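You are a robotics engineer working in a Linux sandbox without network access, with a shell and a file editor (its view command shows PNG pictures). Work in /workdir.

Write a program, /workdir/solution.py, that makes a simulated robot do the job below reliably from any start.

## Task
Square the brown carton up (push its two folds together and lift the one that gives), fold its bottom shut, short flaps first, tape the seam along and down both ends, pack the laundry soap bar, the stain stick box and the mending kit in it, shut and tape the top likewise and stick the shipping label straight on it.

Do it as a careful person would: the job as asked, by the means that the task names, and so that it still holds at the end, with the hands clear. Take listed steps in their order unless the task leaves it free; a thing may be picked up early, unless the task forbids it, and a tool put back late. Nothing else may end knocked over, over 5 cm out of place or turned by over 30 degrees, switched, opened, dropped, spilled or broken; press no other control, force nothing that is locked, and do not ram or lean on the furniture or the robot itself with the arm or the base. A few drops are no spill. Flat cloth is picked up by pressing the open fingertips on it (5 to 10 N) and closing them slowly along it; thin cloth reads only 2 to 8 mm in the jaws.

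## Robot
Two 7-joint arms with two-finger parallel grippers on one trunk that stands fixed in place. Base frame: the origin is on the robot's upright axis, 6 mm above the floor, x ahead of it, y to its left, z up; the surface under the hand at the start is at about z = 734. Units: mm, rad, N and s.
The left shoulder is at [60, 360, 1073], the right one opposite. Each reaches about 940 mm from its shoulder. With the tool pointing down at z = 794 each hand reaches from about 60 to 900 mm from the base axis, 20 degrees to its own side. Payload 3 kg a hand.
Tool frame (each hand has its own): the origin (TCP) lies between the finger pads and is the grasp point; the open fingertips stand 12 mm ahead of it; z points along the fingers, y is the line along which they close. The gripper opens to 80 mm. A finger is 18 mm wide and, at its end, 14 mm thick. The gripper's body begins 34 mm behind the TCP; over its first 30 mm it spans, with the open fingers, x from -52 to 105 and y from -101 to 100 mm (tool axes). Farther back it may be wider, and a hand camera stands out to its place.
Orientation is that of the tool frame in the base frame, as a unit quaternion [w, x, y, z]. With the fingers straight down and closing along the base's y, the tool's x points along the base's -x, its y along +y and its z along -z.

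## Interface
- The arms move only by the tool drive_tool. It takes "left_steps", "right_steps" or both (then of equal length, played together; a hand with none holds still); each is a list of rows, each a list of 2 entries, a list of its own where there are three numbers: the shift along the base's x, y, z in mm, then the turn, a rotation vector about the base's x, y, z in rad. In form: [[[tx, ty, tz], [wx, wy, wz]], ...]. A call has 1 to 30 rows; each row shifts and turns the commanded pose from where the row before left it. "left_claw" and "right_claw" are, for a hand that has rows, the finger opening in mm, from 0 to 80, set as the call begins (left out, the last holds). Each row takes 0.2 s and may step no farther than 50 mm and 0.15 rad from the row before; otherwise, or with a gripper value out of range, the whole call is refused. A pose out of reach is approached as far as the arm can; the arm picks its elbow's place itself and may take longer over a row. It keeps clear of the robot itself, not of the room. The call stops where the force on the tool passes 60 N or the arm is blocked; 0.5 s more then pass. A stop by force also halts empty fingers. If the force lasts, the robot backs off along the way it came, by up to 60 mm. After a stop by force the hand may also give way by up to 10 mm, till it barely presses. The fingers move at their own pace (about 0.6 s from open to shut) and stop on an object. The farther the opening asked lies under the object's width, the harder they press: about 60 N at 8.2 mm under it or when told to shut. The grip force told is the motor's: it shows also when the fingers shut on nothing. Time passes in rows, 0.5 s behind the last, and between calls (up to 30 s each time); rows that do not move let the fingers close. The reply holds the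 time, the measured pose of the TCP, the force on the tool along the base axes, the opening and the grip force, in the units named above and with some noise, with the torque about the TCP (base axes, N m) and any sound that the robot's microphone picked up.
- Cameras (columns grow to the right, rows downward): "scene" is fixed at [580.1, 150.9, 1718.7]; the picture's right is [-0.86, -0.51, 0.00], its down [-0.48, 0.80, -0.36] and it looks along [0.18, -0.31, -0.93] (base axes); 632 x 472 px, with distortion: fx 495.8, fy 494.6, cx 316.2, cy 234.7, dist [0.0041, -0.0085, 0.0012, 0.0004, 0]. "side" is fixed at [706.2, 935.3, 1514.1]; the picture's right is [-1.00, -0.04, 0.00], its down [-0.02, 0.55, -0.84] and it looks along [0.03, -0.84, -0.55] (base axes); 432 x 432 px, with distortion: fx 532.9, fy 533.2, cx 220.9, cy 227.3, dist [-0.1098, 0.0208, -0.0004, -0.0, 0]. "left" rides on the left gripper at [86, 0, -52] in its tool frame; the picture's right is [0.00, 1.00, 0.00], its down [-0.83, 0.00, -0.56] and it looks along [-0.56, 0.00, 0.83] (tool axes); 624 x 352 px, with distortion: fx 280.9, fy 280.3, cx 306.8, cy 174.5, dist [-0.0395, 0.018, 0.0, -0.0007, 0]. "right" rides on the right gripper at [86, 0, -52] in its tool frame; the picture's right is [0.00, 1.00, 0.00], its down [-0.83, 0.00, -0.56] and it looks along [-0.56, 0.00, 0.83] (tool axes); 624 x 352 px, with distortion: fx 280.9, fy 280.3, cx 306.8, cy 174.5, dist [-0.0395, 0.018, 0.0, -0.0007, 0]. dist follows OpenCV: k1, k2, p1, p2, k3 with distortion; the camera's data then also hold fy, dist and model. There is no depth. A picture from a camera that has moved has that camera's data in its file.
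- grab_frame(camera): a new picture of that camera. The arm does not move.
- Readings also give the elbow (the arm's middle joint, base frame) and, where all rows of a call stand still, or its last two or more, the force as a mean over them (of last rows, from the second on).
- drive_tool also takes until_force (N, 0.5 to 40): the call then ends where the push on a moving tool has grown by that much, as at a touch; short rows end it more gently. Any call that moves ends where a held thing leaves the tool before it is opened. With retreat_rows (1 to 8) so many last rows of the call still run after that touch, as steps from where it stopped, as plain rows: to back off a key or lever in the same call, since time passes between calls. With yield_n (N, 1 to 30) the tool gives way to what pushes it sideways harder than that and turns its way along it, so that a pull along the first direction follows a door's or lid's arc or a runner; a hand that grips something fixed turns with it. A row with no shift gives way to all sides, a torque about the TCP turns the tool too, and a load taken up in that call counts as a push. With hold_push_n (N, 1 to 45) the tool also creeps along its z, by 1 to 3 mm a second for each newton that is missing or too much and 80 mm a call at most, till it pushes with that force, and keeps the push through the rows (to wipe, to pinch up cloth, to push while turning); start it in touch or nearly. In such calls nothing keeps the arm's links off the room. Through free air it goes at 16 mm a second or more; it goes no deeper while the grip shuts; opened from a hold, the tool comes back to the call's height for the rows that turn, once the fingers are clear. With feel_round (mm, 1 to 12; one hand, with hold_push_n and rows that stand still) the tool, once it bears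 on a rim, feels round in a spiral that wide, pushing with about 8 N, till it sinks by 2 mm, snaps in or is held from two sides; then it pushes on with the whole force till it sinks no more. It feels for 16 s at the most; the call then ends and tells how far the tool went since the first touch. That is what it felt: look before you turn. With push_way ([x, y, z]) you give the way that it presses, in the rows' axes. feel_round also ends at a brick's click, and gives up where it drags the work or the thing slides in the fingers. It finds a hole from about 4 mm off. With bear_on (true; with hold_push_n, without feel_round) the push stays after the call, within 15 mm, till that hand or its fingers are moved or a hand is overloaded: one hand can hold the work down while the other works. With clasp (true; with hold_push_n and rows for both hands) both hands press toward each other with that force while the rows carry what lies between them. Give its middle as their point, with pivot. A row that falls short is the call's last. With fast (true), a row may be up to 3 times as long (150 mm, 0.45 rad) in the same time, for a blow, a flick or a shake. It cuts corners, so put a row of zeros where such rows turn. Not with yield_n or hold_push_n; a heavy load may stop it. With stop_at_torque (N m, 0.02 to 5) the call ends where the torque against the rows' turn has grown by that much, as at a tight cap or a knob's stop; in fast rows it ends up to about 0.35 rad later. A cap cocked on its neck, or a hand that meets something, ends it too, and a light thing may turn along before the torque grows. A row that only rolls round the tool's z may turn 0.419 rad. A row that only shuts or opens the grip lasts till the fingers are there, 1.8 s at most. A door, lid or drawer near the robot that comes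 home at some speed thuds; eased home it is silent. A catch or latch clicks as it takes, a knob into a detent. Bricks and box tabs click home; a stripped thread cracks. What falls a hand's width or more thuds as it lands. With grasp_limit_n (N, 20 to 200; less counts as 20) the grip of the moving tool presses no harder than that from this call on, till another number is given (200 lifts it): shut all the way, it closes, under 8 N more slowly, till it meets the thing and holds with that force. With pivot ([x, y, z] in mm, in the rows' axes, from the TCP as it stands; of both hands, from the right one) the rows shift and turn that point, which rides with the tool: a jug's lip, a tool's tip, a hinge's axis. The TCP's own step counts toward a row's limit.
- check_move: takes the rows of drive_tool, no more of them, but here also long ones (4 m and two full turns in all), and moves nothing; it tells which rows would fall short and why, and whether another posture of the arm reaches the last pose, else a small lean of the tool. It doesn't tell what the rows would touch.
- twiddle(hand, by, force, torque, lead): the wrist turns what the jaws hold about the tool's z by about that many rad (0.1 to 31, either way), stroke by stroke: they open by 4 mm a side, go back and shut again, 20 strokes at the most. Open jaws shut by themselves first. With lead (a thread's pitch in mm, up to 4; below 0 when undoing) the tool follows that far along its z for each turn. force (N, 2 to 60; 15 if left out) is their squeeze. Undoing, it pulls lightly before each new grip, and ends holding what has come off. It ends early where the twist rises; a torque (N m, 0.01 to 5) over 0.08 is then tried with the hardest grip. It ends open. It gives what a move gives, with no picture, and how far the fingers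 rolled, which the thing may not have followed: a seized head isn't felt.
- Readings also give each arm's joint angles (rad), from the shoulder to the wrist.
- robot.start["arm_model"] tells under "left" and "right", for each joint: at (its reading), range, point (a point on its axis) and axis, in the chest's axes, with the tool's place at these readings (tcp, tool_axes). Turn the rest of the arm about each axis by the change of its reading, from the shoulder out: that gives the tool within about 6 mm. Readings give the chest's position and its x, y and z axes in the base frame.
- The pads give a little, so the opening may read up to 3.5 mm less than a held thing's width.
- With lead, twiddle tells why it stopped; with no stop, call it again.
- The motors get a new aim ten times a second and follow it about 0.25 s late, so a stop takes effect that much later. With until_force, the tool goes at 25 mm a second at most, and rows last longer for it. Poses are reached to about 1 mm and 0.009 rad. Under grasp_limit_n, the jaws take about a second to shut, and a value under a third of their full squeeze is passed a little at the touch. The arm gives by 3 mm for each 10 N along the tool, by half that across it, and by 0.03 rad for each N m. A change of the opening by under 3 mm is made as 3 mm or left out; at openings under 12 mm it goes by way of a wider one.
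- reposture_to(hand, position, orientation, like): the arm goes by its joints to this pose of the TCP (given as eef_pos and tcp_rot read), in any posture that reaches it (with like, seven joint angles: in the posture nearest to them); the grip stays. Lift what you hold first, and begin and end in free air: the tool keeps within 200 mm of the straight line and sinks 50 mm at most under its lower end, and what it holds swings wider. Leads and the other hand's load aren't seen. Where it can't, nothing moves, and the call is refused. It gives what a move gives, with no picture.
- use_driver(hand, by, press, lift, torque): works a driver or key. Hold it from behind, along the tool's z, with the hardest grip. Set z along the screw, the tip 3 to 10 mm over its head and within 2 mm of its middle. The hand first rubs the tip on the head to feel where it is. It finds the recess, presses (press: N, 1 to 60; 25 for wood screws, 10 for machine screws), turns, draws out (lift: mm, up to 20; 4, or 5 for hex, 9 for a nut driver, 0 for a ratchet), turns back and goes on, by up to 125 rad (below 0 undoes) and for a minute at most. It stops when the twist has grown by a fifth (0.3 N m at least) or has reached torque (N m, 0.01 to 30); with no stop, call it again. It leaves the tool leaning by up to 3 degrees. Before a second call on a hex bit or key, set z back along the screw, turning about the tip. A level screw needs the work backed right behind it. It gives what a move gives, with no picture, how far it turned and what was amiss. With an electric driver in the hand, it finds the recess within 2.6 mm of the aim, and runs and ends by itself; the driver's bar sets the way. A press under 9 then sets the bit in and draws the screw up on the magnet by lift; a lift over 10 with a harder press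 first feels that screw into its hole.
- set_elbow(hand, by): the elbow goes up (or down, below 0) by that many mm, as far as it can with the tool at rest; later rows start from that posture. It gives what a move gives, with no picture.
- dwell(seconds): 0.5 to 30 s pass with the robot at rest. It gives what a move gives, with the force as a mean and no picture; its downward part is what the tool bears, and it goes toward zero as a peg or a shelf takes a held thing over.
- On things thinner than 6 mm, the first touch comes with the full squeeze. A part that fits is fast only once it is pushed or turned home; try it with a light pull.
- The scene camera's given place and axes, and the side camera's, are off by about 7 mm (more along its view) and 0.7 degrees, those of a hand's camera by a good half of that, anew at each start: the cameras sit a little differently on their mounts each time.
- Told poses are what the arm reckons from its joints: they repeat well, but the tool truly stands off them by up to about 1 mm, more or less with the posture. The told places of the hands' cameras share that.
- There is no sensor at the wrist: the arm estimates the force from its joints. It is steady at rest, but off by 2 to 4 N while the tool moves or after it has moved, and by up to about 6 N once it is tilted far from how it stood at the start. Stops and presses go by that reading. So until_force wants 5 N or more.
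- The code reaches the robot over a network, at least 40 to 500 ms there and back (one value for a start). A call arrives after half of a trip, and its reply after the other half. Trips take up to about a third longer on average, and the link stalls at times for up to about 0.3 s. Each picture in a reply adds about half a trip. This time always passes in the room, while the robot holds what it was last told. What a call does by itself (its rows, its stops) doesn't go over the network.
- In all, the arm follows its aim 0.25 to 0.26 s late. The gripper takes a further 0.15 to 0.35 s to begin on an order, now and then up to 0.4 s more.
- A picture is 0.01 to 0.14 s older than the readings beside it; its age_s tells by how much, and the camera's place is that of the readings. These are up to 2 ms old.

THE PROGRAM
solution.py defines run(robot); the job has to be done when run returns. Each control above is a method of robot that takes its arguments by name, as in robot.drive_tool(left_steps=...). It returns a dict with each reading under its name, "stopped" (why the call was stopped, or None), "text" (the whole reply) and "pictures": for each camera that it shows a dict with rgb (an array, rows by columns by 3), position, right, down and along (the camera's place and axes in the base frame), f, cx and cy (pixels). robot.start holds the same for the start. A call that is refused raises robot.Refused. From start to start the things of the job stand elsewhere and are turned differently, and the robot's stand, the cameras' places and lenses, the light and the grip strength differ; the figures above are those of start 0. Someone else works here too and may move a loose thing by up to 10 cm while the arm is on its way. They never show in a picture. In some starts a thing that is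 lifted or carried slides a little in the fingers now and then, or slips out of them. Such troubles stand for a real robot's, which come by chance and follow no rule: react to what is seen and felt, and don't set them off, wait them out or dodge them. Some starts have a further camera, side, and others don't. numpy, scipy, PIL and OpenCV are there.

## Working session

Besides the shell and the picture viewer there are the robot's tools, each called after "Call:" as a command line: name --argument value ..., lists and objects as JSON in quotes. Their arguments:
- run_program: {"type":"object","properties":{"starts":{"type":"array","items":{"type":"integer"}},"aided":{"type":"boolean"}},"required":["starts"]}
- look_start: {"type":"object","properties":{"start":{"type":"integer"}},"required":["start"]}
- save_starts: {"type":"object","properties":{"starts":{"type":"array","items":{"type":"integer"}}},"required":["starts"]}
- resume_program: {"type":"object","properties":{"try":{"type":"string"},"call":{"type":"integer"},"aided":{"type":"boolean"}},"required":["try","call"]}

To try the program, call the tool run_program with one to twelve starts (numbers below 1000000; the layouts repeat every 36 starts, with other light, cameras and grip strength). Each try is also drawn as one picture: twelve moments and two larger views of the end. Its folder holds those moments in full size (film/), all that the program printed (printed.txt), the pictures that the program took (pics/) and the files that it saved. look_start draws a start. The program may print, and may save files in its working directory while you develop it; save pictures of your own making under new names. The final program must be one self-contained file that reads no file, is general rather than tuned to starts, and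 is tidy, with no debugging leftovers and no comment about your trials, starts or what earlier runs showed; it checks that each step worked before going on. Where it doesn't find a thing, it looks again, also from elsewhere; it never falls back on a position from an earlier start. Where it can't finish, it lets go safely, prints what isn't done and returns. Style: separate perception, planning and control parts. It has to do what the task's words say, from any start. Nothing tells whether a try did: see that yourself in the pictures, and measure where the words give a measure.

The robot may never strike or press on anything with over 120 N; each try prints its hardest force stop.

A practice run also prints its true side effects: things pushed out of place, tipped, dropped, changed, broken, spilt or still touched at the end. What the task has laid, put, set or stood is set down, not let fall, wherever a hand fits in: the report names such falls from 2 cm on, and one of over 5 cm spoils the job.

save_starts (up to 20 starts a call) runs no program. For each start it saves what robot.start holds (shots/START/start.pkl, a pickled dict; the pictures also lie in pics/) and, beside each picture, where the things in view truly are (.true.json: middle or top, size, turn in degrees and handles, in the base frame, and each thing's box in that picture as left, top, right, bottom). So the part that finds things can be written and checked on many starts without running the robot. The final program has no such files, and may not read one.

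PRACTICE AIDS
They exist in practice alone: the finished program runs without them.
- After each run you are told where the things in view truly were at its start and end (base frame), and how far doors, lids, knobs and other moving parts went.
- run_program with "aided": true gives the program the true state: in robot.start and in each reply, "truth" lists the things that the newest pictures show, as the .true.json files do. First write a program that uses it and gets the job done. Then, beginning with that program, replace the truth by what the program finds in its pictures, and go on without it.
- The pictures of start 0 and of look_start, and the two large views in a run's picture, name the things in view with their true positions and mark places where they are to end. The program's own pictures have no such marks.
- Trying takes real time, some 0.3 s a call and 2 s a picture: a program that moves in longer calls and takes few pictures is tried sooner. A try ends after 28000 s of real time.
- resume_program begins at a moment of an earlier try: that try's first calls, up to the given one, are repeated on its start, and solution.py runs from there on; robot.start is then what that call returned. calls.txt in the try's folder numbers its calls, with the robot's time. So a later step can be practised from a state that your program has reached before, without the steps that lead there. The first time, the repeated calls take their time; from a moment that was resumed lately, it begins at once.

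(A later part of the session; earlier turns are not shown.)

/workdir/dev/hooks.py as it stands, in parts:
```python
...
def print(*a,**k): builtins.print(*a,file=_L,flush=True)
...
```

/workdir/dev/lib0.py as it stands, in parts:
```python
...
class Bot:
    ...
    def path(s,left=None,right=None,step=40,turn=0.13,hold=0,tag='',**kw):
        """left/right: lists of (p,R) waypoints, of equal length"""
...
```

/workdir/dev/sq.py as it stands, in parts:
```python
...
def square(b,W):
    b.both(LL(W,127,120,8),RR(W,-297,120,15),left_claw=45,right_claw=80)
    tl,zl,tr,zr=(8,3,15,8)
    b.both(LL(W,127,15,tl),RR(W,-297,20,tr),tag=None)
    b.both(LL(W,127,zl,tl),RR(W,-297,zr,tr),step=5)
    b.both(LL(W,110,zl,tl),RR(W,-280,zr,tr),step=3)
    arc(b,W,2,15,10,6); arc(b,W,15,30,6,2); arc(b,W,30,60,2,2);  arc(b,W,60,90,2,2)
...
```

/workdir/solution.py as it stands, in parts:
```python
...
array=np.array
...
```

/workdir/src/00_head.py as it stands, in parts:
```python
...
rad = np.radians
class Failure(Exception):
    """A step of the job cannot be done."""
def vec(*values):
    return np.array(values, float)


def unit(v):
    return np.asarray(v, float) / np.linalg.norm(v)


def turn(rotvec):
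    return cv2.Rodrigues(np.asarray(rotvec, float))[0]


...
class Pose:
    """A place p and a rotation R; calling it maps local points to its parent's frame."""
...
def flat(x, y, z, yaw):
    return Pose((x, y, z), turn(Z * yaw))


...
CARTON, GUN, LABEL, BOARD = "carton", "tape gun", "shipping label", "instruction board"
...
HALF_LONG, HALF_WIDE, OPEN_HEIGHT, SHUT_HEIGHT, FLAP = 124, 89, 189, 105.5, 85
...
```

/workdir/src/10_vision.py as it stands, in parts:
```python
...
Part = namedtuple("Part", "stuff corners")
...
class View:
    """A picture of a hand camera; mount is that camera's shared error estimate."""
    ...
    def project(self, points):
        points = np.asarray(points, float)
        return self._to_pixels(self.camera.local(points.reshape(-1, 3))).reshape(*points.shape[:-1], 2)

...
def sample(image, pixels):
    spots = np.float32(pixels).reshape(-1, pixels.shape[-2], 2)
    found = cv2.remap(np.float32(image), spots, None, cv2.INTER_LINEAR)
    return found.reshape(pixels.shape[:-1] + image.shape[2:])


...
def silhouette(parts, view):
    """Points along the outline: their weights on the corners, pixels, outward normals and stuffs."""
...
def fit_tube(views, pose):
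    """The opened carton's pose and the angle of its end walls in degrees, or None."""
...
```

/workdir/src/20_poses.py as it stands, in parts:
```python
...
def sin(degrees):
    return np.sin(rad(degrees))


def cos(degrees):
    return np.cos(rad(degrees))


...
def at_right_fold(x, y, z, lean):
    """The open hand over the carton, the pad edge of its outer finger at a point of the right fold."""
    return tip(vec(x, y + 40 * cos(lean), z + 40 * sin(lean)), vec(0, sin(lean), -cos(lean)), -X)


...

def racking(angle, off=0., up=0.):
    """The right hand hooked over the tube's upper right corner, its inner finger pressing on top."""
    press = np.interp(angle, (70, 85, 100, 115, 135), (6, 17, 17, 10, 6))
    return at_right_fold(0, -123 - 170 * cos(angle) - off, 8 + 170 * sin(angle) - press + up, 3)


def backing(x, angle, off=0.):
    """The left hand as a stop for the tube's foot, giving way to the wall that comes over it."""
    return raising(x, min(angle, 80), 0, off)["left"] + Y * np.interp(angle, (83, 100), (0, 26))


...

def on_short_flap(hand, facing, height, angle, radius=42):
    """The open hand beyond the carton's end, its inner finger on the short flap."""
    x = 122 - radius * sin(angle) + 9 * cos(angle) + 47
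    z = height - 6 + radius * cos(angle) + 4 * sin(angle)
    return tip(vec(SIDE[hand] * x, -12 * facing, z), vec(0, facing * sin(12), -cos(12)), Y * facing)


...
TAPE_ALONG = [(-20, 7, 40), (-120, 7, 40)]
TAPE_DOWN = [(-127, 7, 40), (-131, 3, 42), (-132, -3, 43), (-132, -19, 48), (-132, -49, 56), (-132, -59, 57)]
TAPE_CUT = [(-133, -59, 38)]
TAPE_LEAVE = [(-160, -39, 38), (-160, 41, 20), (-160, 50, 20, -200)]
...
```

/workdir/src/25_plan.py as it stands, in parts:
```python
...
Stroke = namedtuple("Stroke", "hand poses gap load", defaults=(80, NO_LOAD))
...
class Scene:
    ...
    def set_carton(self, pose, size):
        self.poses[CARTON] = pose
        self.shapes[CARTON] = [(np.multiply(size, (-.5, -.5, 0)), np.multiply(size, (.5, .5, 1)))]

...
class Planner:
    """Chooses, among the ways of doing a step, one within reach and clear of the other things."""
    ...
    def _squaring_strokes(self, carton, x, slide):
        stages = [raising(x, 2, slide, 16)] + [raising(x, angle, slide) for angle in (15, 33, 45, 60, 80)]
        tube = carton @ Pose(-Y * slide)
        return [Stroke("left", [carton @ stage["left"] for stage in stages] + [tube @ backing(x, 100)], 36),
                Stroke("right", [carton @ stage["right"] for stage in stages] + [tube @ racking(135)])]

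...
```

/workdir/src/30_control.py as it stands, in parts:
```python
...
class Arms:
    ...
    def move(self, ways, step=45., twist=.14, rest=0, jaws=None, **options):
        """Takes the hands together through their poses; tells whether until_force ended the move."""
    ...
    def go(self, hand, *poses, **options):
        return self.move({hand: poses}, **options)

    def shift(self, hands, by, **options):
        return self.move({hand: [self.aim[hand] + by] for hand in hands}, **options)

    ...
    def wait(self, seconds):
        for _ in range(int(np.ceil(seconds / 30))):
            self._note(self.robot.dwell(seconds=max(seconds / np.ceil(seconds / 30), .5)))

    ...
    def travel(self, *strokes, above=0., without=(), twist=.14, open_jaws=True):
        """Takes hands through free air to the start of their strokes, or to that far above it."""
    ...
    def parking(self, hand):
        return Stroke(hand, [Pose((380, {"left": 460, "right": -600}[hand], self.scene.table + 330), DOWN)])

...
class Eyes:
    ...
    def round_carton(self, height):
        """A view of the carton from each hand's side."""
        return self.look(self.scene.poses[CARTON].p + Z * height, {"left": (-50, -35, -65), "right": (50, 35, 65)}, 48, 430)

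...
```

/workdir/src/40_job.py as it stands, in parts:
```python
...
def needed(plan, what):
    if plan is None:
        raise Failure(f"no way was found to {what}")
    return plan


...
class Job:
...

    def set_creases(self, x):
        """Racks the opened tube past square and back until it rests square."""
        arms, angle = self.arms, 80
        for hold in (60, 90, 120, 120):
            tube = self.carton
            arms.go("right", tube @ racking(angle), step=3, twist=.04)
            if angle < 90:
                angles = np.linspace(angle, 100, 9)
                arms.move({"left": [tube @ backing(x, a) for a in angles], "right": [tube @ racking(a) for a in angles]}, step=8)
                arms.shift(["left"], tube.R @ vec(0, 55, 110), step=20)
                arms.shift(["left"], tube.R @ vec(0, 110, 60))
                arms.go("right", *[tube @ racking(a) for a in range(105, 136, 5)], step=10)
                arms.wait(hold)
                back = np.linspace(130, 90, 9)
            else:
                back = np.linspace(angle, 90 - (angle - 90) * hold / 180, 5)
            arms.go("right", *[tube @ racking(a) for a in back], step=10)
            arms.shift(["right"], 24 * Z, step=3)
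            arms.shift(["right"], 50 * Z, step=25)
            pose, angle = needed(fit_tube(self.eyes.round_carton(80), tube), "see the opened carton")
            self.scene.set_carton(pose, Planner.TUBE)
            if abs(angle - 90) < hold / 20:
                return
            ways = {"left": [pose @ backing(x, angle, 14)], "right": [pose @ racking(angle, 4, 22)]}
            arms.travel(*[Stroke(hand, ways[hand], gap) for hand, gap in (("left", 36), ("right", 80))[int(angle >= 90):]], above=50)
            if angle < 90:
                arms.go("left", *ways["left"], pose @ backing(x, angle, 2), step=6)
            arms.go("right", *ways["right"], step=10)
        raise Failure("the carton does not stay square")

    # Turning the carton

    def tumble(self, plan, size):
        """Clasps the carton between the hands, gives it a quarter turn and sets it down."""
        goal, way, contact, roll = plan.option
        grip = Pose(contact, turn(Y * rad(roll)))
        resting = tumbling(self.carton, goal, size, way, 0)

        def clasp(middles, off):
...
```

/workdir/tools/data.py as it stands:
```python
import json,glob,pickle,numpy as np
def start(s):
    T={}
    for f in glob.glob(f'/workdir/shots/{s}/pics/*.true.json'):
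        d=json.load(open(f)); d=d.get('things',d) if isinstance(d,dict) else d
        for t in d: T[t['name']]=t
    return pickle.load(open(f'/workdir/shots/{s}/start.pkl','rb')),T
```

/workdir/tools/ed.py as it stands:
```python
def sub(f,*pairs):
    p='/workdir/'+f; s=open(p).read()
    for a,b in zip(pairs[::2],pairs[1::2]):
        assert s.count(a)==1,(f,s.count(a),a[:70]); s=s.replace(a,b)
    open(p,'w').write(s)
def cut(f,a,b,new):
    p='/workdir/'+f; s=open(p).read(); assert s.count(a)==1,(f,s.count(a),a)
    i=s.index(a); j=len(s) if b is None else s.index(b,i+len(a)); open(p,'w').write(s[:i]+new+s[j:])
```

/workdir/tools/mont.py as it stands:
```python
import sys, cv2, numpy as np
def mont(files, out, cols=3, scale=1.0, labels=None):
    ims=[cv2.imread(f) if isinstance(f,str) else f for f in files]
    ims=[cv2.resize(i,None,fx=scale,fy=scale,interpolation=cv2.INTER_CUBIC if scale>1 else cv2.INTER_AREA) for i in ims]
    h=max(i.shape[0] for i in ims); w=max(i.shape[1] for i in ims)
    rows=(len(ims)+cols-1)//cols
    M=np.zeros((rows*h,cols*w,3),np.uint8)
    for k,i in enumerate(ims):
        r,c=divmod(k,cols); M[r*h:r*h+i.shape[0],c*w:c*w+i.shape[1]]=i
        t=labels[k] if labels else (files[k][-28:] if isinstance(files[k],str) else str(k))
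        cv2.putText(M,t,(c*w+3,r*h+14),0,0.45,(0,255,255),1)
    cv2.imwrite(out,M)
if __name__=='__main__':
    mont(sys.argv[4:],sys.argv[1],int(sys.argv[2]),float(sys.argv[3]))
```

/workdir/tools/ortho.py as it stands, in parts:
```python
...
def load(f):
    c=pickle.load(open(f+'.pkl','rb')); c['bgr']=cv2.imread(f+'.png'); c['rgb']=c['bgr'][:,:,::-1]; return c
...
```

```bash
cd /workdir && cat > lg <<'E'
#!/bin/bash
# lg [run] [from-regex] [to-regex] : compact log
r=${1:-$(./last)}; [ -d "$r" ] || r=$(ls -d runs/$1* | head -1)
sed -n "/${2:-STEP}/,/${3:-^ZZZ}/p" $r/log.txt | sed -E 's/ g(79\.[89]|80\.[01])//g; s/<[a-z_]+ +\|/ |/' | { [ -n "$Q" ] && cat || sed -E 's/ q[-0-9.,]+//g'; } | { [ -n "$G" ] && cat || sed -E 's/ (soap|stick|kit|label|feede|tape):[^ ]*//g'; } | cut -c1-${W:-170}
E
chmod +x lg; ./lg 036_start5 "open_out" | grep -v travel; ./build from=036_start5:3
```

```text
[27] 45s open_out |l 659,28,770 F-2,-0,-2 g35.8 |r 676,-369,786 F-1,2,0
[28] 46s open_out |l 660,27,758 F1,-1,-2 g35.8 |r 676,-369,774 F-0,1,2
[29] 48s open_out |l 662,20,758 F-1,16,1 g35.8 |r 676,-363,776 F1,-17,-1
[30] 55s open_out |l 666,-104,759 F-2,0,-1 g35.8 |r 676,-355,938 F-0,-3,-0
[31] 57s set_creases |r 689,-352,929 F-5,-6,15
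[32] 60s set_creases |l 664,-79,760 F-2,-3,0 g35.8 |r 687,-291,929 F-5,-1,21
[33] 62s set_creases |l 661,-24,868 F-1,0,-0 g35.8
[34] 64s set_creases |l 656,84,928 F-2,-2,-1 g35.8
[35] 67s set_creases |r 682,-202,884 F1,-4,6
[36] 98s wait<set_creases dwell |l 656,85,929 F-2,-2,-1 g35.8 |r 682,-201,883 F1,-3,6
[37] 128s wait<set_creases dwell |l 656,85,929 F-2,-2,-0 g35.8 |r 682,-201,884 F1,-3,6
[38] 132s set_creases |r 687,-321,920 F-1,1,3
[39] 135s set_creases |r 687,-321,943 F-1,-1,-2
[40] 136s set_creases |r 686,-322,993 F0,1,-1
[43] snap<look PIC left carto:697,-302,746/-85 bw=86 lw=94 rw=94
[44] snap<look PIC right carto:697,-302,746/-85 bw=86 lw=94 rw=94
     fit_tube -> (698.0,-302.2,5.3 93.50) 
[47] 146s set_creases |r 705,-379,941 F-0,-1,1
[48] 148s set_creases |r 706,-374,929 F-4,0,19
[49] 150s set_creases |r 708,-391,930 F-2,1,18
[50] 152s set_creases |r 707,-392,943 F-0,-2,-1
[51] 153s set_creases |r 706,-391,993 F-0,-0,-0
[54] snap<look PIC left carto:698,-302,746/-85 bw=91 lw=89 rw=89
[55] snap<look PIC right carto:698,-302,746/-85 bw=91 lw=89 rw=89
     fit_tube -> (698.1,-302.8,5.1 89.52) 
=== STEP 2 stand it bottom up call 55 real 160s cpu 11s
     standing_up -> (658.1,-302.8,0.0 1 [-22.   0.  50.] -45) 
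[59] 170s tumble |l 663,-163,882 F-1,1,1 g30.4 |r 689,-447,882 F1,1,3 g30.4
[60] 172s tumble |l 665,-170,883 F-2,8,2 g30.2 |r 688,-440,883 F2,-6,3 g30.4/0.6
[61] 176s tumble |l 710,-168,922 F-1,7,0 g30.2 |r 708,-440,922 F2,-6,2 g30.2
[62] 178s tumble |l 710,-167,903 F-0,7,5 g30.2 |r 708,-440,902 F0,-6,6 g30.2
[63] 180s tumble |l 708,-144,901 F-1,-0,0 g30.4 |r 708,-462,900 F1,2,3 g30.4
[67] snap<look PIC left carto:571,-303,880/-90/t90 bw=90 lw=90 rw=90
[68] snap<look PIC right carto:571,-303,880/-90/t90 bw=90 lw=90 rw=90
     fit_standing -> (658.5,-303.7,89.7 -0.66 [40.31  0.24]) 
resume 036_start5 call 68
```

```bash
cd /workdir && PYTHONPATH=tools python3 - <<'E'
from ed import *
cut('src/20_poses.py','def racking(','def backing(','''def racking(x, angle, off=0., clear=None):
    """The right hand hooked over the tube's upper right corner, its inner finger pressing on top or clear of it."""
    press = np.interp(angle, (70, 85, 100, 112, 135), (6, 17, 17, 10, 6)) if clear is None else -clear
    return at_right_fold(x, -123 - 170 * cos(angle) - off, 8 + 170 * sin(angle) - press, 3)


''')
sub('src/25_plan.py','racking(135)','racking(x, 135)')
cut('src/40_job.py','    def set_creases(','    # Turning the carton','''    def set_creases(self, x):
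        """Racks the opened tube past square, one way or the other, until it rests square."""
        arms, angle = self.arms, 80
        for hold, tolerance in ((60, 2), (90, 2.5), (120, 4), (120, 6)):
            arms.go("right", self.carton @ racking(x, angle), step=3, twist=.04)
            if angle < 90:
                self.rack_over(x, angle, hold)
            else:
                arms.go("right", *[self.carton @ racking(x, a) for a in np.linspace(angle, 90 - (angle - 90) * (hold - 90) / 30, 5)], step=8)
                arms.shift(["right"], 24 * Z, step=3)
            arms.shift(["right"], 50 * Z, step=25)
            pose, angle = needed(fit_tube(self.eyes.round_carton(80), self.carton), "see the opened carton")
            self.scene.set_carton(pose, Planner.TUBE)
            if abs(angle - 90) < tolerance:
                return
            left, right = Stroke("left", [pose @ backing(x, angle, 14)], 36), Stroke("right", [pose @ racking(x, angle, 3, 6)])
            arms.travel(left if angle < 90 else arms.parking("left"), right, above=50)
            if angle < 90:
                arms.go("left", *left.poses, pose @ backing(x, angle, 2), step=6)
            arms.go("right", *right.poses, step=10)
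        raise Failure("the carton does not stay square")

    def rack_over(self, x, angle, hold):
        arms, tube, angles = self.arms, self.carton, np.linspace(angle, 100, 9)
        arms.move({"left": [tube @ backing(x, a) for a in angles], "right": [tube @ racking(x, a) for a in angles]}, step=8)
        arms.go("left", *[arms.aim["left"] + tube.R @ away for away in (vec(0, 55, 110), vec(0, 165, 170))], step=25)
        arms.go("right", *[tube @ racking(x, a) for a in range(105, 136, 5)], step=10)
        arms.wait(hold)
        arms.go("right", *[tube @ racking(x, a, 6, 0) for a in range(130, 79, -5)], step=10)

''')
E
./build from=036_start5:3 last=5
```

```text
resume 036_start5 call 68
```

Call:
resume_program --try "036_start5" --call 68 --aided true

```text
start 5: the program ran to its end; ended at 353 s after 56 calls; force stops 0; side effects: parcel front bottom is still touched; pc gun is still touched; picture: runs/037_start5/film.png
truly, at the start (base frame, mm): brown carton middle [677.0, -107.0, 746.0], turned -87.0 degrees; laundry soap bar middle [543.0, 58.0, 761.0], turned 34.0 degrees; brown carton inside top [633.0, -109.0, 832.0], turned -87.0 degrees; stain stick box middle [539.0, 174.0, 762.0], turned -4.0 degrees; mending kit middle [695.0, 101.0, 758.0], turned 112.0 degrees; shipping label middle [794.0, 155.0, 819.0], turned -87.0 degrees; brown carton back bottom flap middle [592.0, -281.0, 755.0], turned to 0.0 degrees (shut 90.0, open 0.0); brown carton right bottom flap middle [598.0, -316.0, 749.0], turned to -0.0 degrees (shut 90.0, open 0.0); brown carton back wall middle [686.0, -276.0, 755.0], turned to 178.0 degrees (shut 90.0, open 0.0); brown carton front bottom flap middle [583.0, -111.0, 746.0], turned to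 0.0 degrees (shut 90.0, open 0.0); brown carton left bottom flap middle [586.0, -76.0, 752.0], turned to 0.0 degrees (shut 90.0, open 0.0); brown carton right wall middle [687.0, -312.0, 749.0], turned to 2.0 degrees (shut 90.0, open 0.0); brown carton left wall middle [675.0, -71.0, 752.0], turned to 2.0 degrees (shut 90.0, open 0.0); brown carton back top flap middle [779.0, -272.0, 755.0], turned to 0.0 degrees (shut 90.0, open 0.0); label feeder middle [820.0, 156.0, 781.0], turned -87.0 degrees; brown carton right top flap middle [777.0, -307.0, 749.0], turned to -0.0 degrees (shut 90.0, open 0.0)
truly, at the end (base frame, mm): brown carton middle [589.0, -129.0, 880.0], turned -170.0 degrees; laundry soap bar middle [543.0, 58.0, 761.0], turned 34.0 degrees; brown carton inside top [604.0, -215.0, 925.0], turned -170.0 degrees; stain stick box middle [539.0, 174.0, 762.0], turned -4.0 degrees; mending kit middle [695.0, 101.0, 758.0], turned 112.0 degrees; shipping label middle [794.0, 155.0, 819.0], turned -87.0 degrees; brown carton front bottom flap middle [597.0, -172.0, 931.0], turned to 90.5 degrees (shut 90.0, open 0.0); blue tape gun middle [441.0, -248.0, 1042.0], turned 11.0 degrees; brown carton left bottom flap middle [679.0, -200.0, 922.0], turned to 96.2 degrees (shut 90.0, open 0.0); brown carton right bottom flap middle [524.0, -230.0, 924.0], turned to 93.8 degrees (shut 90.0, open 0.0); brown carton back bottom flap middle [606.0, -259.0, 931.0], turned to 90.4 degrees (shut 90.0, open 0.0); brown carton right wall middle [482.0, -237.0, 880.0], turned to 88.0 degrees (shut 90.0, open 0.0); brown carton left wall middle [722.0, -194.0, 880.0], turned to 88.0 degrees (shut 90.0, open 0.0); brown carton front top flap middle [589.0, -129.0, 786.0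], turned to 0.0 degrees (shut 90.0, open 0.0); brown carton back wall middle [614.0, -301.0, 880.0], turned to 92.0 degrees (shut 90.0, open 0.0); brown carton right top flap middle [482.0, -237.0, 790.0], turned to 0.0 degrees (shut 90.0, open 0.0)
truly, parts that move: brown carton back bottom flap turns from 90 (shut) to 0 (open) degrees: 0 at the start, -1.5 to 90.4 on the way, 90.4 at the end; brown carton right bottom flap turns from 90 (shut) to 0 (open) degrees: -0 at the start, -0.4 to 157.3 on the way, 93.8 at the end; brown carton back wall turns from 90 (shut) to 0 (open) degrees: 178 at the start, 45 to 178 on the way, 92 at the end; brown carton front bottom flap turns from 90 (shut) to 0 (open) degrees: 0 at the start, -1.5 to 90.5 on the way, 90.5 at the end; brown carton left bottom flap turns from 90 (shut) to 0 (open) degrees: 0 at the start, 0 to 161.3 on the way, 96.2 at the end; brown carton right wall turns from 90 (shut) to 0 (open) degrees: 2 at the start, 2 to 135 on the way, 88 at the end; brown carton left wall turns from 90 (shut) to 0 (open) degrees: 2 at the start, 2 to 135 on the way, 88 at the end; brown carton back top flap turns from 90 (shut) to 0 (open) degrees: 0 at the start, -0.1 to 0.7 on the way, 0.6 at the end
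FAILED step 5 call 124: Stopped a hand fell short of its goal sim 353s real 184s
```

```bash
cd /workdir && ./lg | head -70
```

```text
=== STEP 3 fold the bottom's short flaps call 68 real 0s cpu 1s
[69] 194s travel |l 644,-107,1050 F1,-0,-1 |r 674,-500,1049 F-2,-0,1
[70] 195s travel |l 644,-107,1049 F2,-0,-2 |r 673,-500,1049 F-2,-0,1
[71] 197s fold_short_flaps  |l 644,-109,980 F1,-0,9 |r 674,-500,980 F-1,-0,13
[72] 202s fold_short_flaps  |l 644,-160,904 F1,-4,6 |r 674,-449,903 F1,1,6
[73] 207s wait<fold_short_flaps dwell |l 644,-160,904 F1,-4,5 |r 674,-450,902 F1,1,6
[74] 209s fold_short_flaps  |l 644,-163,966 F1,-1,-0 |r 673,-445,964 F0,-1,-1
[75] 211s fold_short_flaps  |l 644,-163,1055 F0,-1,-4 |r 673,-445,1054 F-0,-0,0
[76] 216s travel |l 532,-154,1147 F0,-0,0 |r 534,-454,1147 F0,0,-0
[77] 217s travel |l 532,-154,1147 F1,-1,-0 |r 535,-454,1147 F0,0,-0
[78] snap<look PIC left carto:572,-300,880/-90/t90 lb=99 rb=100 bw=92 lw=88 rw=88
[79] snap<look PIC right carto:572,-300,880/-90/t90 lb=99 rb=100 bw=92 lw=88 rw=88
     fit_standing -> (659.1,-303.9,90.4 1.98 [-2.13 -1.71]) 
=== STEP 4 fold the bottom's long flaps call 79 real 22s cpu 1s
     taping_place -> 599.1,-213.9,10.0 2s
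[80] 226s travel |l 379,460,1128 F0,0,-1 |r 574,-306,1055 F-1,-2,1 g50.0
[81] 227s travel |l 378,461,1128 F0,0,-1 |r 574,-306,1055 F-1,-2,1 g50.0
[82] 229s swing_to |r 575,-306,1000 F-1,-0,0 g50.0
[83] 233s jaws |r 574,-305,1000 F-1,-1,1 g3.4/27.0
[84] 239s swing_to |r 586,-129,1000 F0,-1,3 g3.4/27.0
[85] 241s jaws |r 586,-129,1000 F0,-1,1 g40.3
[86] 242s swing_to |r 586,-129,1060 F-1,-0,-1 g40.3
[87] 247s travel |l 473,-62,1147 F-2,-2,-1 |r 476,-365,1146 F-1,-0,0
[88] 249s travel |l 473,-63,1148 F-2,-1,-1 |r 476,-364,1146 F-1,0,0
[89] snap<look PIC left carto:591,-128,880/-170/t90 lb=96 rb=94 bw=92 lw=88 rw=88
[90] snap<look PIC right carto:591,-128,880/-170/t90 lb=96 rb=94 bw=92 lw=88 rw=88
     fit_standing -> (603.4,-215.4,10.4 2.59 [ 0.35 -1.57]) 
[91] 252s travel |l 579,-85,991 F-2,-2,-1 g59.9 |r 630,-345,1064 F-1,1,1 g59.9
[92] 254s travel |l 579,-85,991 F-2,-2,-1 g59.9 |r 629,-345,990 F-1,1,1 g59.9
[93] 256s fold_long_flaps  |l 592,-147,999 F-0,6,-1 g59.9 |r 618,-284,998 F0,-9,4 g59.9
[94] 259s fold_long_flaps  |l 598,-181,947 F2,-1,8 g59.9 |r 612,-251,947 F-3,-3,18 g59.9
[95] 274s wait<fold_long_flaps dwell |l 598,-181,947 F2,-1,8 g59.9 |r 612,-251,947 F-3,-3,18 g59.9
[96] 276s fold_long_flaps  |l 586,-125,996 F-0,-2,-2 g59.9 |r 622,-306,994 F-1,-0,1 g59.9
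[97] 277s fold_long_flaps  |l 586,-125,1056 F-1,-2,-0 g59.9 |r 622,-306,1054 F-1,1,-0 g59.9
[98] 280s travel |l 476,-65,1147 F0,-1,-1 |r 479,-366,1146 F-1,-0,-0
[99] 281s travel |l 476,-65,1147 F1,-1,-1 |r 480,-366,1145 F-1,-1,-0
[100] snap<look PIC left carto:589,-128,880/-170/t90 bb=53 fb=53 lb=96 rb=94 bw=92 lw=88 rw=88
[101] snap<look PIC right carto:589,-128,880/-170/t90 bb=53 fb=53 lb=96 rb=94 bw=92 lw=88 rw=88
     fit_standing -> (603.0,-215.1,10.5 2.36 [54.32 55.17]) 
=== STEP 5 tape the bottom call 101 real 81s cpu 5s
[102] 285s travel |l 518,-230,1038 F-0,-0,-2 |r 381,-601,1166 F0,-1,-0
[103] 286s travel |l 518,-229,1038 F0,-0,-2 |r 381,-600,1166 F0,-1,-0
[104] 288s tape  |l 519,-230,959 F2,-2,6 g79.6
[105] 291s tape  |l 519,-232,945 F-2,-1,16 g78.8
[106] 294s travel |r 688,-568,861 F0,0,-0 g56.0
[107] 295s travel |r 688,-568,860 F0,0,0 g56.0
[108] snap<take_gun PIC right carto:589,-128,880/-170/t90 bb=90 fb=90 lb=96 rb=94 bw=92 rw=88
     track tape gun -> 720.3,-542.5,12.8 
[109] 298s take_gun |r 687,-569,772 F-0,0,1 g56.0
[110] 300s jaws |r 687,-569,770 F-1,-2,2 g22.0/52.8
[111] 302s take_gun |r 687,-569,861 F0,-0,-5 g22.0/53.3
[112] 308s travel |r 765,-404,1146 F1,-1,-4 g22.0/53.2
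[113] 310s travel |r 772,-389,1172 F2,0,-3 g22.0/52.9
[114] 311s travel |r 772,-389,1171 F2,0,-3 g22.0/52.4
[115] 315s roll |r 782,-183,1053 F-0,1,0 g22.0/52.6
[116] 321s roll |r 729,-192,1119 F4,1,-2 g22.0/53.1 heard: rip
[117] 327s roll |r 644,-207,1121 F4,1,14 g22.3/53.4 heard: rip, rip
[118] 331s tape  |l 589,-147,968 F-1,-2,-1 g60.1
[119] 333s tape  |l 589,-147,948 F-2,-1,16 g59.9
[120] 340s roll |r 398,-254,1100 F3,3,11 g22.1/52.8 heard: rip, rip, rip, rip
[121] 341s roll |r 398,-254,1100 F3,3,11 g22.1/53.4
[122] 348s roll |r 346,-263,1012 F-1,2,21 g27.7/53.4 heard: rip
[123] 349s roll |r 345,-263,1003 F-0,1,21 g28.4/53.0
[124] 353s roll |r 392,-255,1043 F-3,-0,27 g30.4/53.4 heard: rip, rip
FAILED step 5 call 124: Stopped a hand fell short of its goal
  File "solution.py", line 1715, in tape
    roll(TAPE_CUT, 5)
    ~~~~^^^^^^^^^^^^^
  File "solution.py", line 1698, in roll
    arms.go("right", *[top @ gun_at(*station) @ hold for station in stations], step=step, twist=.05, rest=2)
```

```bash
cd /workdir && sed -n '/^def run/,$p' runs/020_start2/solution.py | cut -c1-200; grep -h "^\[" runs/018_start2/log.txt runs/019_start2/log.txt runs/020_start2/log.txt | cut -c1-140 | tail -42
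```

```text
def run(robot):
    logto(); b=Bot(robot); C=Fr(A(569,-147.5,733),rz(.004))
    b.cmd['right']=gun_pose(C,-20,196,40)
    def g(*L,**kw):
        b.path(right=[gun_pose(C,*p) for p in L],hold=3,tag=str(L[-1]),**kw)
        p,R=b.pose('right'); print('    roller',fm(C.inv(p+R@DOWN@(ROLLER-GRASP))),'M',mom(b,'right'),'Fl',fm(b.F('left')))
    g((-120,196,40),step=10)
    g((-127,196,40),(-131,192,42),(-132,186,43),step=3)
    g((-132,170,48),(-132,160,51),step=4)
    g((-132,140,56),(-132,130,58),step=4); look(b,'b')
    for a in (54,50,46,42,38): g((-133,130,a),step=4)
    look(b,'c')
    g((-160,150,38),step=4);g((-160,230,20),step=8);  look(b,'d')
    g((-160,230,20,-200));  look(b,'e')
[3]  t=349.9 |l 485,-150,933 e 1.4,-2.1,10.4 F -2.7,-0.2,20.3 g80 
[4] (145, 132, 0) t=351.6 |r 746,-148,1046 e -0.3,-0.9,-0.2 F -0.4,1.5,-2.5 g22 
[5] (138, 132, 0) t=353.6 |r 739,-147,1046 e -0.1,-0.5,0.4 F 1.0,0.7,-2.5 g22 
[6] (134, 132, 0) t=355.2 |r 736,-148,1046 e 1.5,-0.7,0.4 F 3.7,1.8,-3.1 g22 
[7] (130, 132, 0) t=356.9 |r 733,-148,1047 e 1.7,-1.4,0.7 F 5.8,2.6,-3.8 g22 
[8] (126, 132, 0) t=358.5 |r 730,-149,1047 e 2.7,-1.7,0.8 F 7.9,2.0,-3.0 g22 
[11] (128, 140, 0) t=360.6 |r 731,-149,1055 e 2.3,-1.7,1.0 F 5.4,2.2,-3.1 g22 
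[12] (128, 150, 0) t=362.3 |r 731,-148,1065 e 2.1,-1.4,0.8 F 6.1,0.9,-2.5 g22 
[13] (128, 165, 0) t=364.3 |r 731,-149,1080 e 1.9,-1.8,1.0 F 5.6,2.6,-3.2 g22 
[14] (128, 180, 0) t=366.3 |r 731,-148,1095 e 2.3,-1.5,0.6 F 5.4,0.1,-5.0 g22 
[15] (128, 189, 0) t=368.0 |r 731,-149,1104 e 2.1,-1.7,1.5 F 4.5,0.1,-2.9 g22 
[19] (124, 196, 20) t=376.9 |r 661,-148,1112 e 0.2,-0.9,1.7 F 5.4,2.4,-0.2 g22 
[20] (115, 196, 25) t=379.5 |r 637,-148,1111 e 0.3,-0.3,4.2 F 1.1,2.8,7.9 g22 
[21] (100, 196, 25) t=381.5 |r 622,-148,1111 e 0.1,-0.2,4.6 F 2.5,1.0,7.6 g22 
[22] (80, 196, 25) t=383.0 |r 608,-147,1111 e 6.0,-0.0,4.3 F 3.4,1.7,8.7 g22 
[1]  t=384.6 |l 485,-148,958 e 0.6,-0.2,-1.5 F -0.7,-1.1,-2.2 g80 
[2]  t=388.8 |l 569,-79,946 e 0.4,-0.3,-2.2 F -1.1,0.6,-1.1 g60 
[3]  t=390.5 |l 569,-80,936 e 0.4,-1.5,10.1 F -6.6,-0.8,23.7 g60 
[5] (60, 196, 25) t=392.8 |r 582,-147,1111 e -0.0,0.1,4.2 F 2.5,2.7,8.8 g22 
[6] (-20, 196, 40) t=396.5 |r 456,-147,1092 e -0.8,0.7,3.3 F 2.9,2.0,3.3 g22 
[8] (-115, 196, 60) t=400.2 |r 317,-148,1051 e 3.4,0.3,3.5 F 0.9,1.9,4.7 g22 
[12] (-129, 189, 65) t=401.3 |r 316,-148,1049 e 0.0,0.0,0.0 F -0.4,3.1,6.6 g22 
[14] (-129, 160, 70) t=402.6 |r 314,-148,1044 e 0.0,0.0,0.0 F -0.1,2.8,9.2 g22 
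[16] (-129, 130, 70) t=404.2 |r 311,-147,1029 e 0.0,0.0,0.0 F 0.6,2.3,12.0 g23 
[19] (-131, 130, 60) t=408.2 |r 299,-148,984 e 2.1,0.2,2.7 F -1.2,2.1,17.7 g30 
[20] (-131, 130, 55) t=410.4 |r 308,-149,997 e 0.1,-0.1,3.7 F -3.6,3.2,16.8 g31 
[21] (-131, 130, 50) t=412.6 |r 321,-149,1009 e 0.7,-0.6,5.1 F -2.8,1.9,17.9 g31 
[22] (-131, 130, 45) t=414.7 |r 334,-149,1020 e 1.2,-0.5,6.8 F -3.8,1.6,24.3 g31 
[23] (-131, 130, 40) t=416.9 |r 347,-148,1029 e 1.0,0.1,7.2 F -4.5,0.5,26.1 g32 
[24] (-131, 130, 35) t=419.0 |r 361,-148,1038 e 0.9,-0.2,8.7 F -3.8,2.4,28.6 g32 
[1] (-120, 196, 40) t=399.9 |r 356,-148,1091 e -1.0,0.8,3.2 F 2.5,1.9,5.1 g22 
[2] (-132, 186, 43) t=403.1 |r 336,-148,1074 e -0.9,0.4,0.8 F -1.5,2.1,-1.6 g22 
[3] (-132, 160, 51) t=406.8 |r 316,-148,1032 e -0.7,0.7,0.3 F -0.5,3.0,-1.0 g22 
[5] (-132, 130, 58) t=408.9 |r 308,-148,1008 e 0.0,0.0,0.0 F -5.6,1.4,-1.6 g22 
[8] (-133, 130, 54) t=411.2 |r 309,-148,995 e 0.6,0.7,-0.3 F -6.5,3.7,0.3 g22 
[9] (-133, 130, 50) t=413.1 |r 319,-148,1003 e 0.7,0.0,-0.7 F -3.8,3.2,-4.3 g22 
[10] (-133, 130, 46) t=415.1 |r 329,-149,1012 e 0.8,-0.2,-0.1 F -4.9,3.9,-4.1 g22 
[11] (-133, 130, 42) t=417.0 |r 339,-149,1018 e 0.5,-0.2,-0.7 F -6.1,1.3,-3.2 g22 
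[12] (-133, 130, 38) t=419.0 |r 350,-149,1025 e 0.4,-0.4,-0.3 F -6.5,2.7,-2.0 g22 
[15] (-160, 150, 38) t=422.2 |r 325,-149,1045 e 1.8,-0.2,-0.3 F 0.3,2.3,-4.6 g22 
[16] (-160, 230, 20) t=426.3 |r 378,-148,1144 e 1.1,-0.2,0.5 F -1.2,2.7,-6.0 g22 
[19] (-160, 230, 20, -200) t=428.7 |r 380,-349,1144 e 1.6,-0.4,0.2 F 1.1,1.8,-2.3 g22 
```

View /workdir/runs/037_start5/film.png

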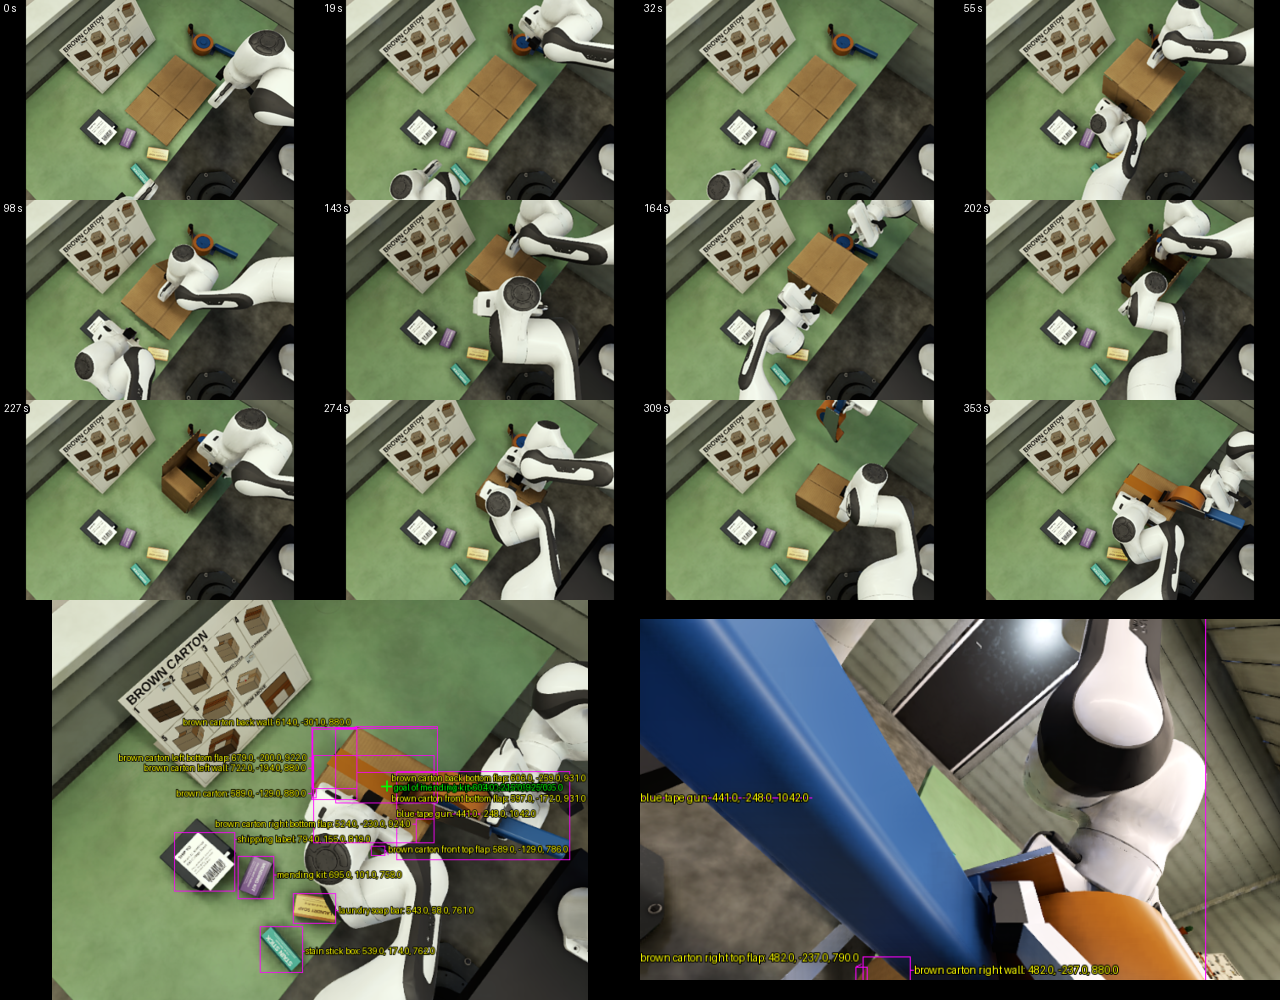

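```bash
cd /workdir && R=runs/037_start5; python3 tools/mont.py v/a.png 2 0.8 $R/v078.png $R/v079.png $R/v100.png $R/v108.png; sed -n 1,40p tools/pv.py
```

```text
import sys,time; sys.path[:0]=['/workdir/tools']
from data import *; from mont import mont
for f in ('00_head','10_vision'): exec(open(f'/workdir/src/{f}.py').read())
np.set_printoptions(precision=1,suppress=True,linewidth=170)
def draw(v,models,im=None):
    if im is None: im=np.uint8(np.clip(v.raw*255,0,255))[:,:,::-1].copy()
    for parts in models:
        w,s,n,st=silhouette(parts,v)
        for p in s: cv2.circle(im,tuple(np.int32(p*8)),6,(0,0,255),-1,cv2.LINE_AA,3)
    return im
def at(parts,P): return [Part(p.stuff,P(p.corners)) for p in parts]
def err(P,t,off=0,per=np.pi):
    if P is None: return '  None  '
    if t is None: return f'({P.p[0]:.0f},{P.p[1]:.0f},{np.degrees(P.yaw):.0f})'
    return f"{P.p[0]-t['centre'][0]:+.0f},{P.p[1]-t['centre'][1]:+.0f},{np.degrees(wrap(P.yaw-rad(t['yaw']+off),per)):+.0f}"
if __name__=='__main__':
  ims=[]
  for s in map(int,sys.argv[1:]):
    st,T=start(s); z=T['brown carton']['centre'][2]-2; t0=time.time()
    V=[View(st['pictures'][h],np.zeros(6),80) for h in HANDS]
    c=find_flat_carton(V,z); g={n:find_good(n,V,z) for n in GOODS}; G=find_gun(V,z); L=find_label(V,z); E,B=find_bounds(V,z)
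    print(s,'C',err(c,T['brown carton'],90),*[n[:2]+' '+err(g[n],T[n]) for n in g],'G',err(G,T.get('blue tape gun')),'L',err(L,T['shipping label'],90),'E',err(E,None),'B',err(B,None),f'{time.time()-t0:.0f}s')
    M=[at(p,P) for p,P in [(flat_carton_parts(),c),(GUN_PARTS,G),(FEEDER_PARTS,L)]+[(good_parts(n),g[n]) for n in g]+[([Part('x',block((0,2),(-210,210),[0]))],P) for P in(E,B)] if P]
    ims+=[draw(v,M) for v in V]
  mont(ims[:8],'/workdir/v/a.png',2,1)
```

View /workdir/v/a.png

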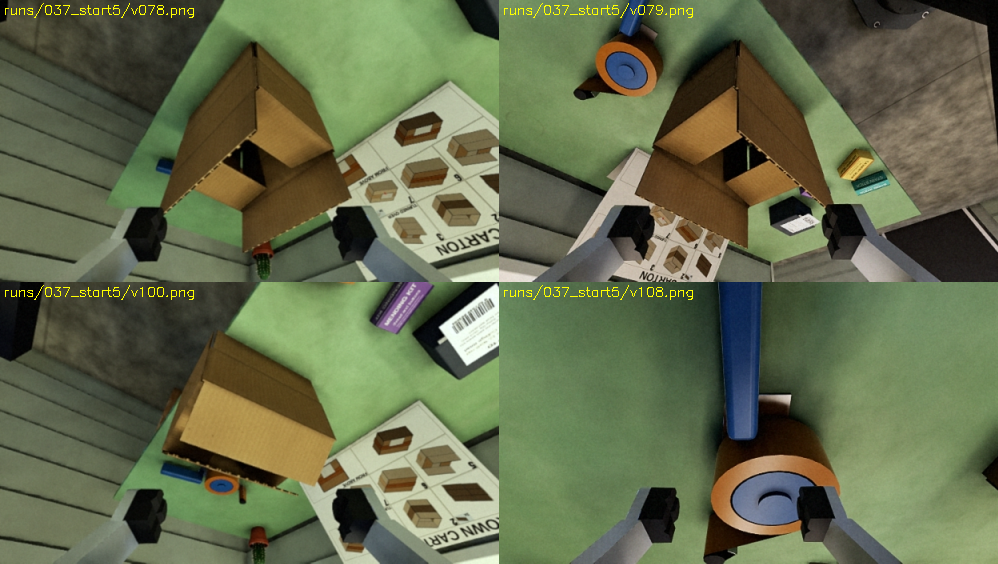

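```bash
cd /workdir && PYTHONPATH=tools python3 - <<'E'
from ed import *
sub('src/20_poses.py','''def on_short_flap(hand, facing, height, angle, radius=42):
    """The open hand beyond the carton's end, its inner finger on the short flap."""
''','''def on_short_flap(hand, facing, height, angle):
    """The open hand beyond the carton's end, its inner finger on the short flap."""
    radius = np.interp(angle, (-25, 0, 90), (64, 58, 42))
''',
'''TAPE_DOWN = [(-127, 7, 40), (-131, 3, 42), (-132, -3, 43), (-132, -19, 48), (-132, -49, 56), (-132, -59, 57)]
TAPE_CUT = [(-133, -59, 38)]''','''TAPE_DOWN = [(-135, 7, 41), (-141, 1, 42), (-140, -6, 43), (-130, -7, 45), (-130, -19, 49), (-130, -49, 56), (-130, -59, 57)]
TAPE_CUT = [(-131, -59, 38)]''')
open('src/10_vision.py','a').write('''

def short_flap_angle(views, pose, height, side):
    """The angle in degrees at which a folded short flap's free edge stands out against the carton's dark inside."""
    def contrast(angle, view, brightness):
        flap = pose @ Pose((side * 122, 0, height - 6), turn(-Y * side * rad(angle)))
        edge, inner = (view.project(flap(np.linspace((0, -75, radius), (0, 75, radius), 31))) for radius in (FLAP, FLAP - 10))
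        normal = unit((edge[-1] - edge[0]) @ [[0, -1], [1, 0]])
        normal *= 2.5 * np.sign(normal @ (inner[15] - edge[15]))
        return np.mean(sample(brightness, edge + normal) - sample(brightness, edge - normal))

    images = [np.log(view.rgb[..., 0] + .05) for view in views]
    return max(range(30, 126), key=lambda angle: sum(contrast(angle, *pair) for pair in zip(views, images)))
''')
E
cat > tools/rv.py <<'E'
"""load views of a run"""
import sys,pickle,glob; sys.path[:0]=['/workdir/tools']
from mont import mont
for f in ('00_head','10_vision','20_poses'): exec(open(f'/workdir/src/{f}.py').read())
np.set_printoptions(precision=1,suppress=True,linewidth=170)
def rd(r): return sorted(glob.glob(f'/workdir/runs/{r}')+glob.glob(f'/workdir/runs/{r}*'))[0]
def view(r,n):
    d=pickle.load(open(f'{rd(r)}/v{n:03d}.pkl','rb')); d['rgb']=cv2.imread(f'{rd(r)}/v{n:03d}.png')[:,:,::-1]
    st=d['state']; h=d['hand']
    v=View(d,np.array(st['mounts'].get(h,np.zeros(6))),d['gap'],np.array(st['chroma'][h]) if h in st['chroma'] else None)
    v.st=st; v.T={t['name']:t for t in d['truth']}; v.poses={n:Pose(p[0],np.array(p[1])) for n,p in st['poses'].items()}; v.hand=h; v.where=d['where']; return v
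def img(v): return np.uint8(np.clip(v.raw*255,0,255))[:,:,::-1].copy()
def draw(v,models,im=None):
    if im is None: im=img(v)
    for parts in models:
        w,s,n,st=silhouette(parts,v)
        for p in s: cv2.circle(im,tuple(np.int32(p*8)),6,(0,0,255),-1,cv2.LINE_AA,3)
    return im
def at(parts,P): return [Part(p.stuff,P(p.corners)) for p in parts]
E
python3 - <<'E'
exec(open('/workdir/tools/rv.py').read())
for a in (78,89):
    V=[view('037',a),view('037',a+1)]; P=view('037',100).poses[CARTON] if a==89 else flat(659.1,-303.9,744.5,rad(90.4))
    print([short_flap_angle(V,P,189,s) for s in (1,-1)])
E
```

```text
[99, 99]
[98, 90]
```

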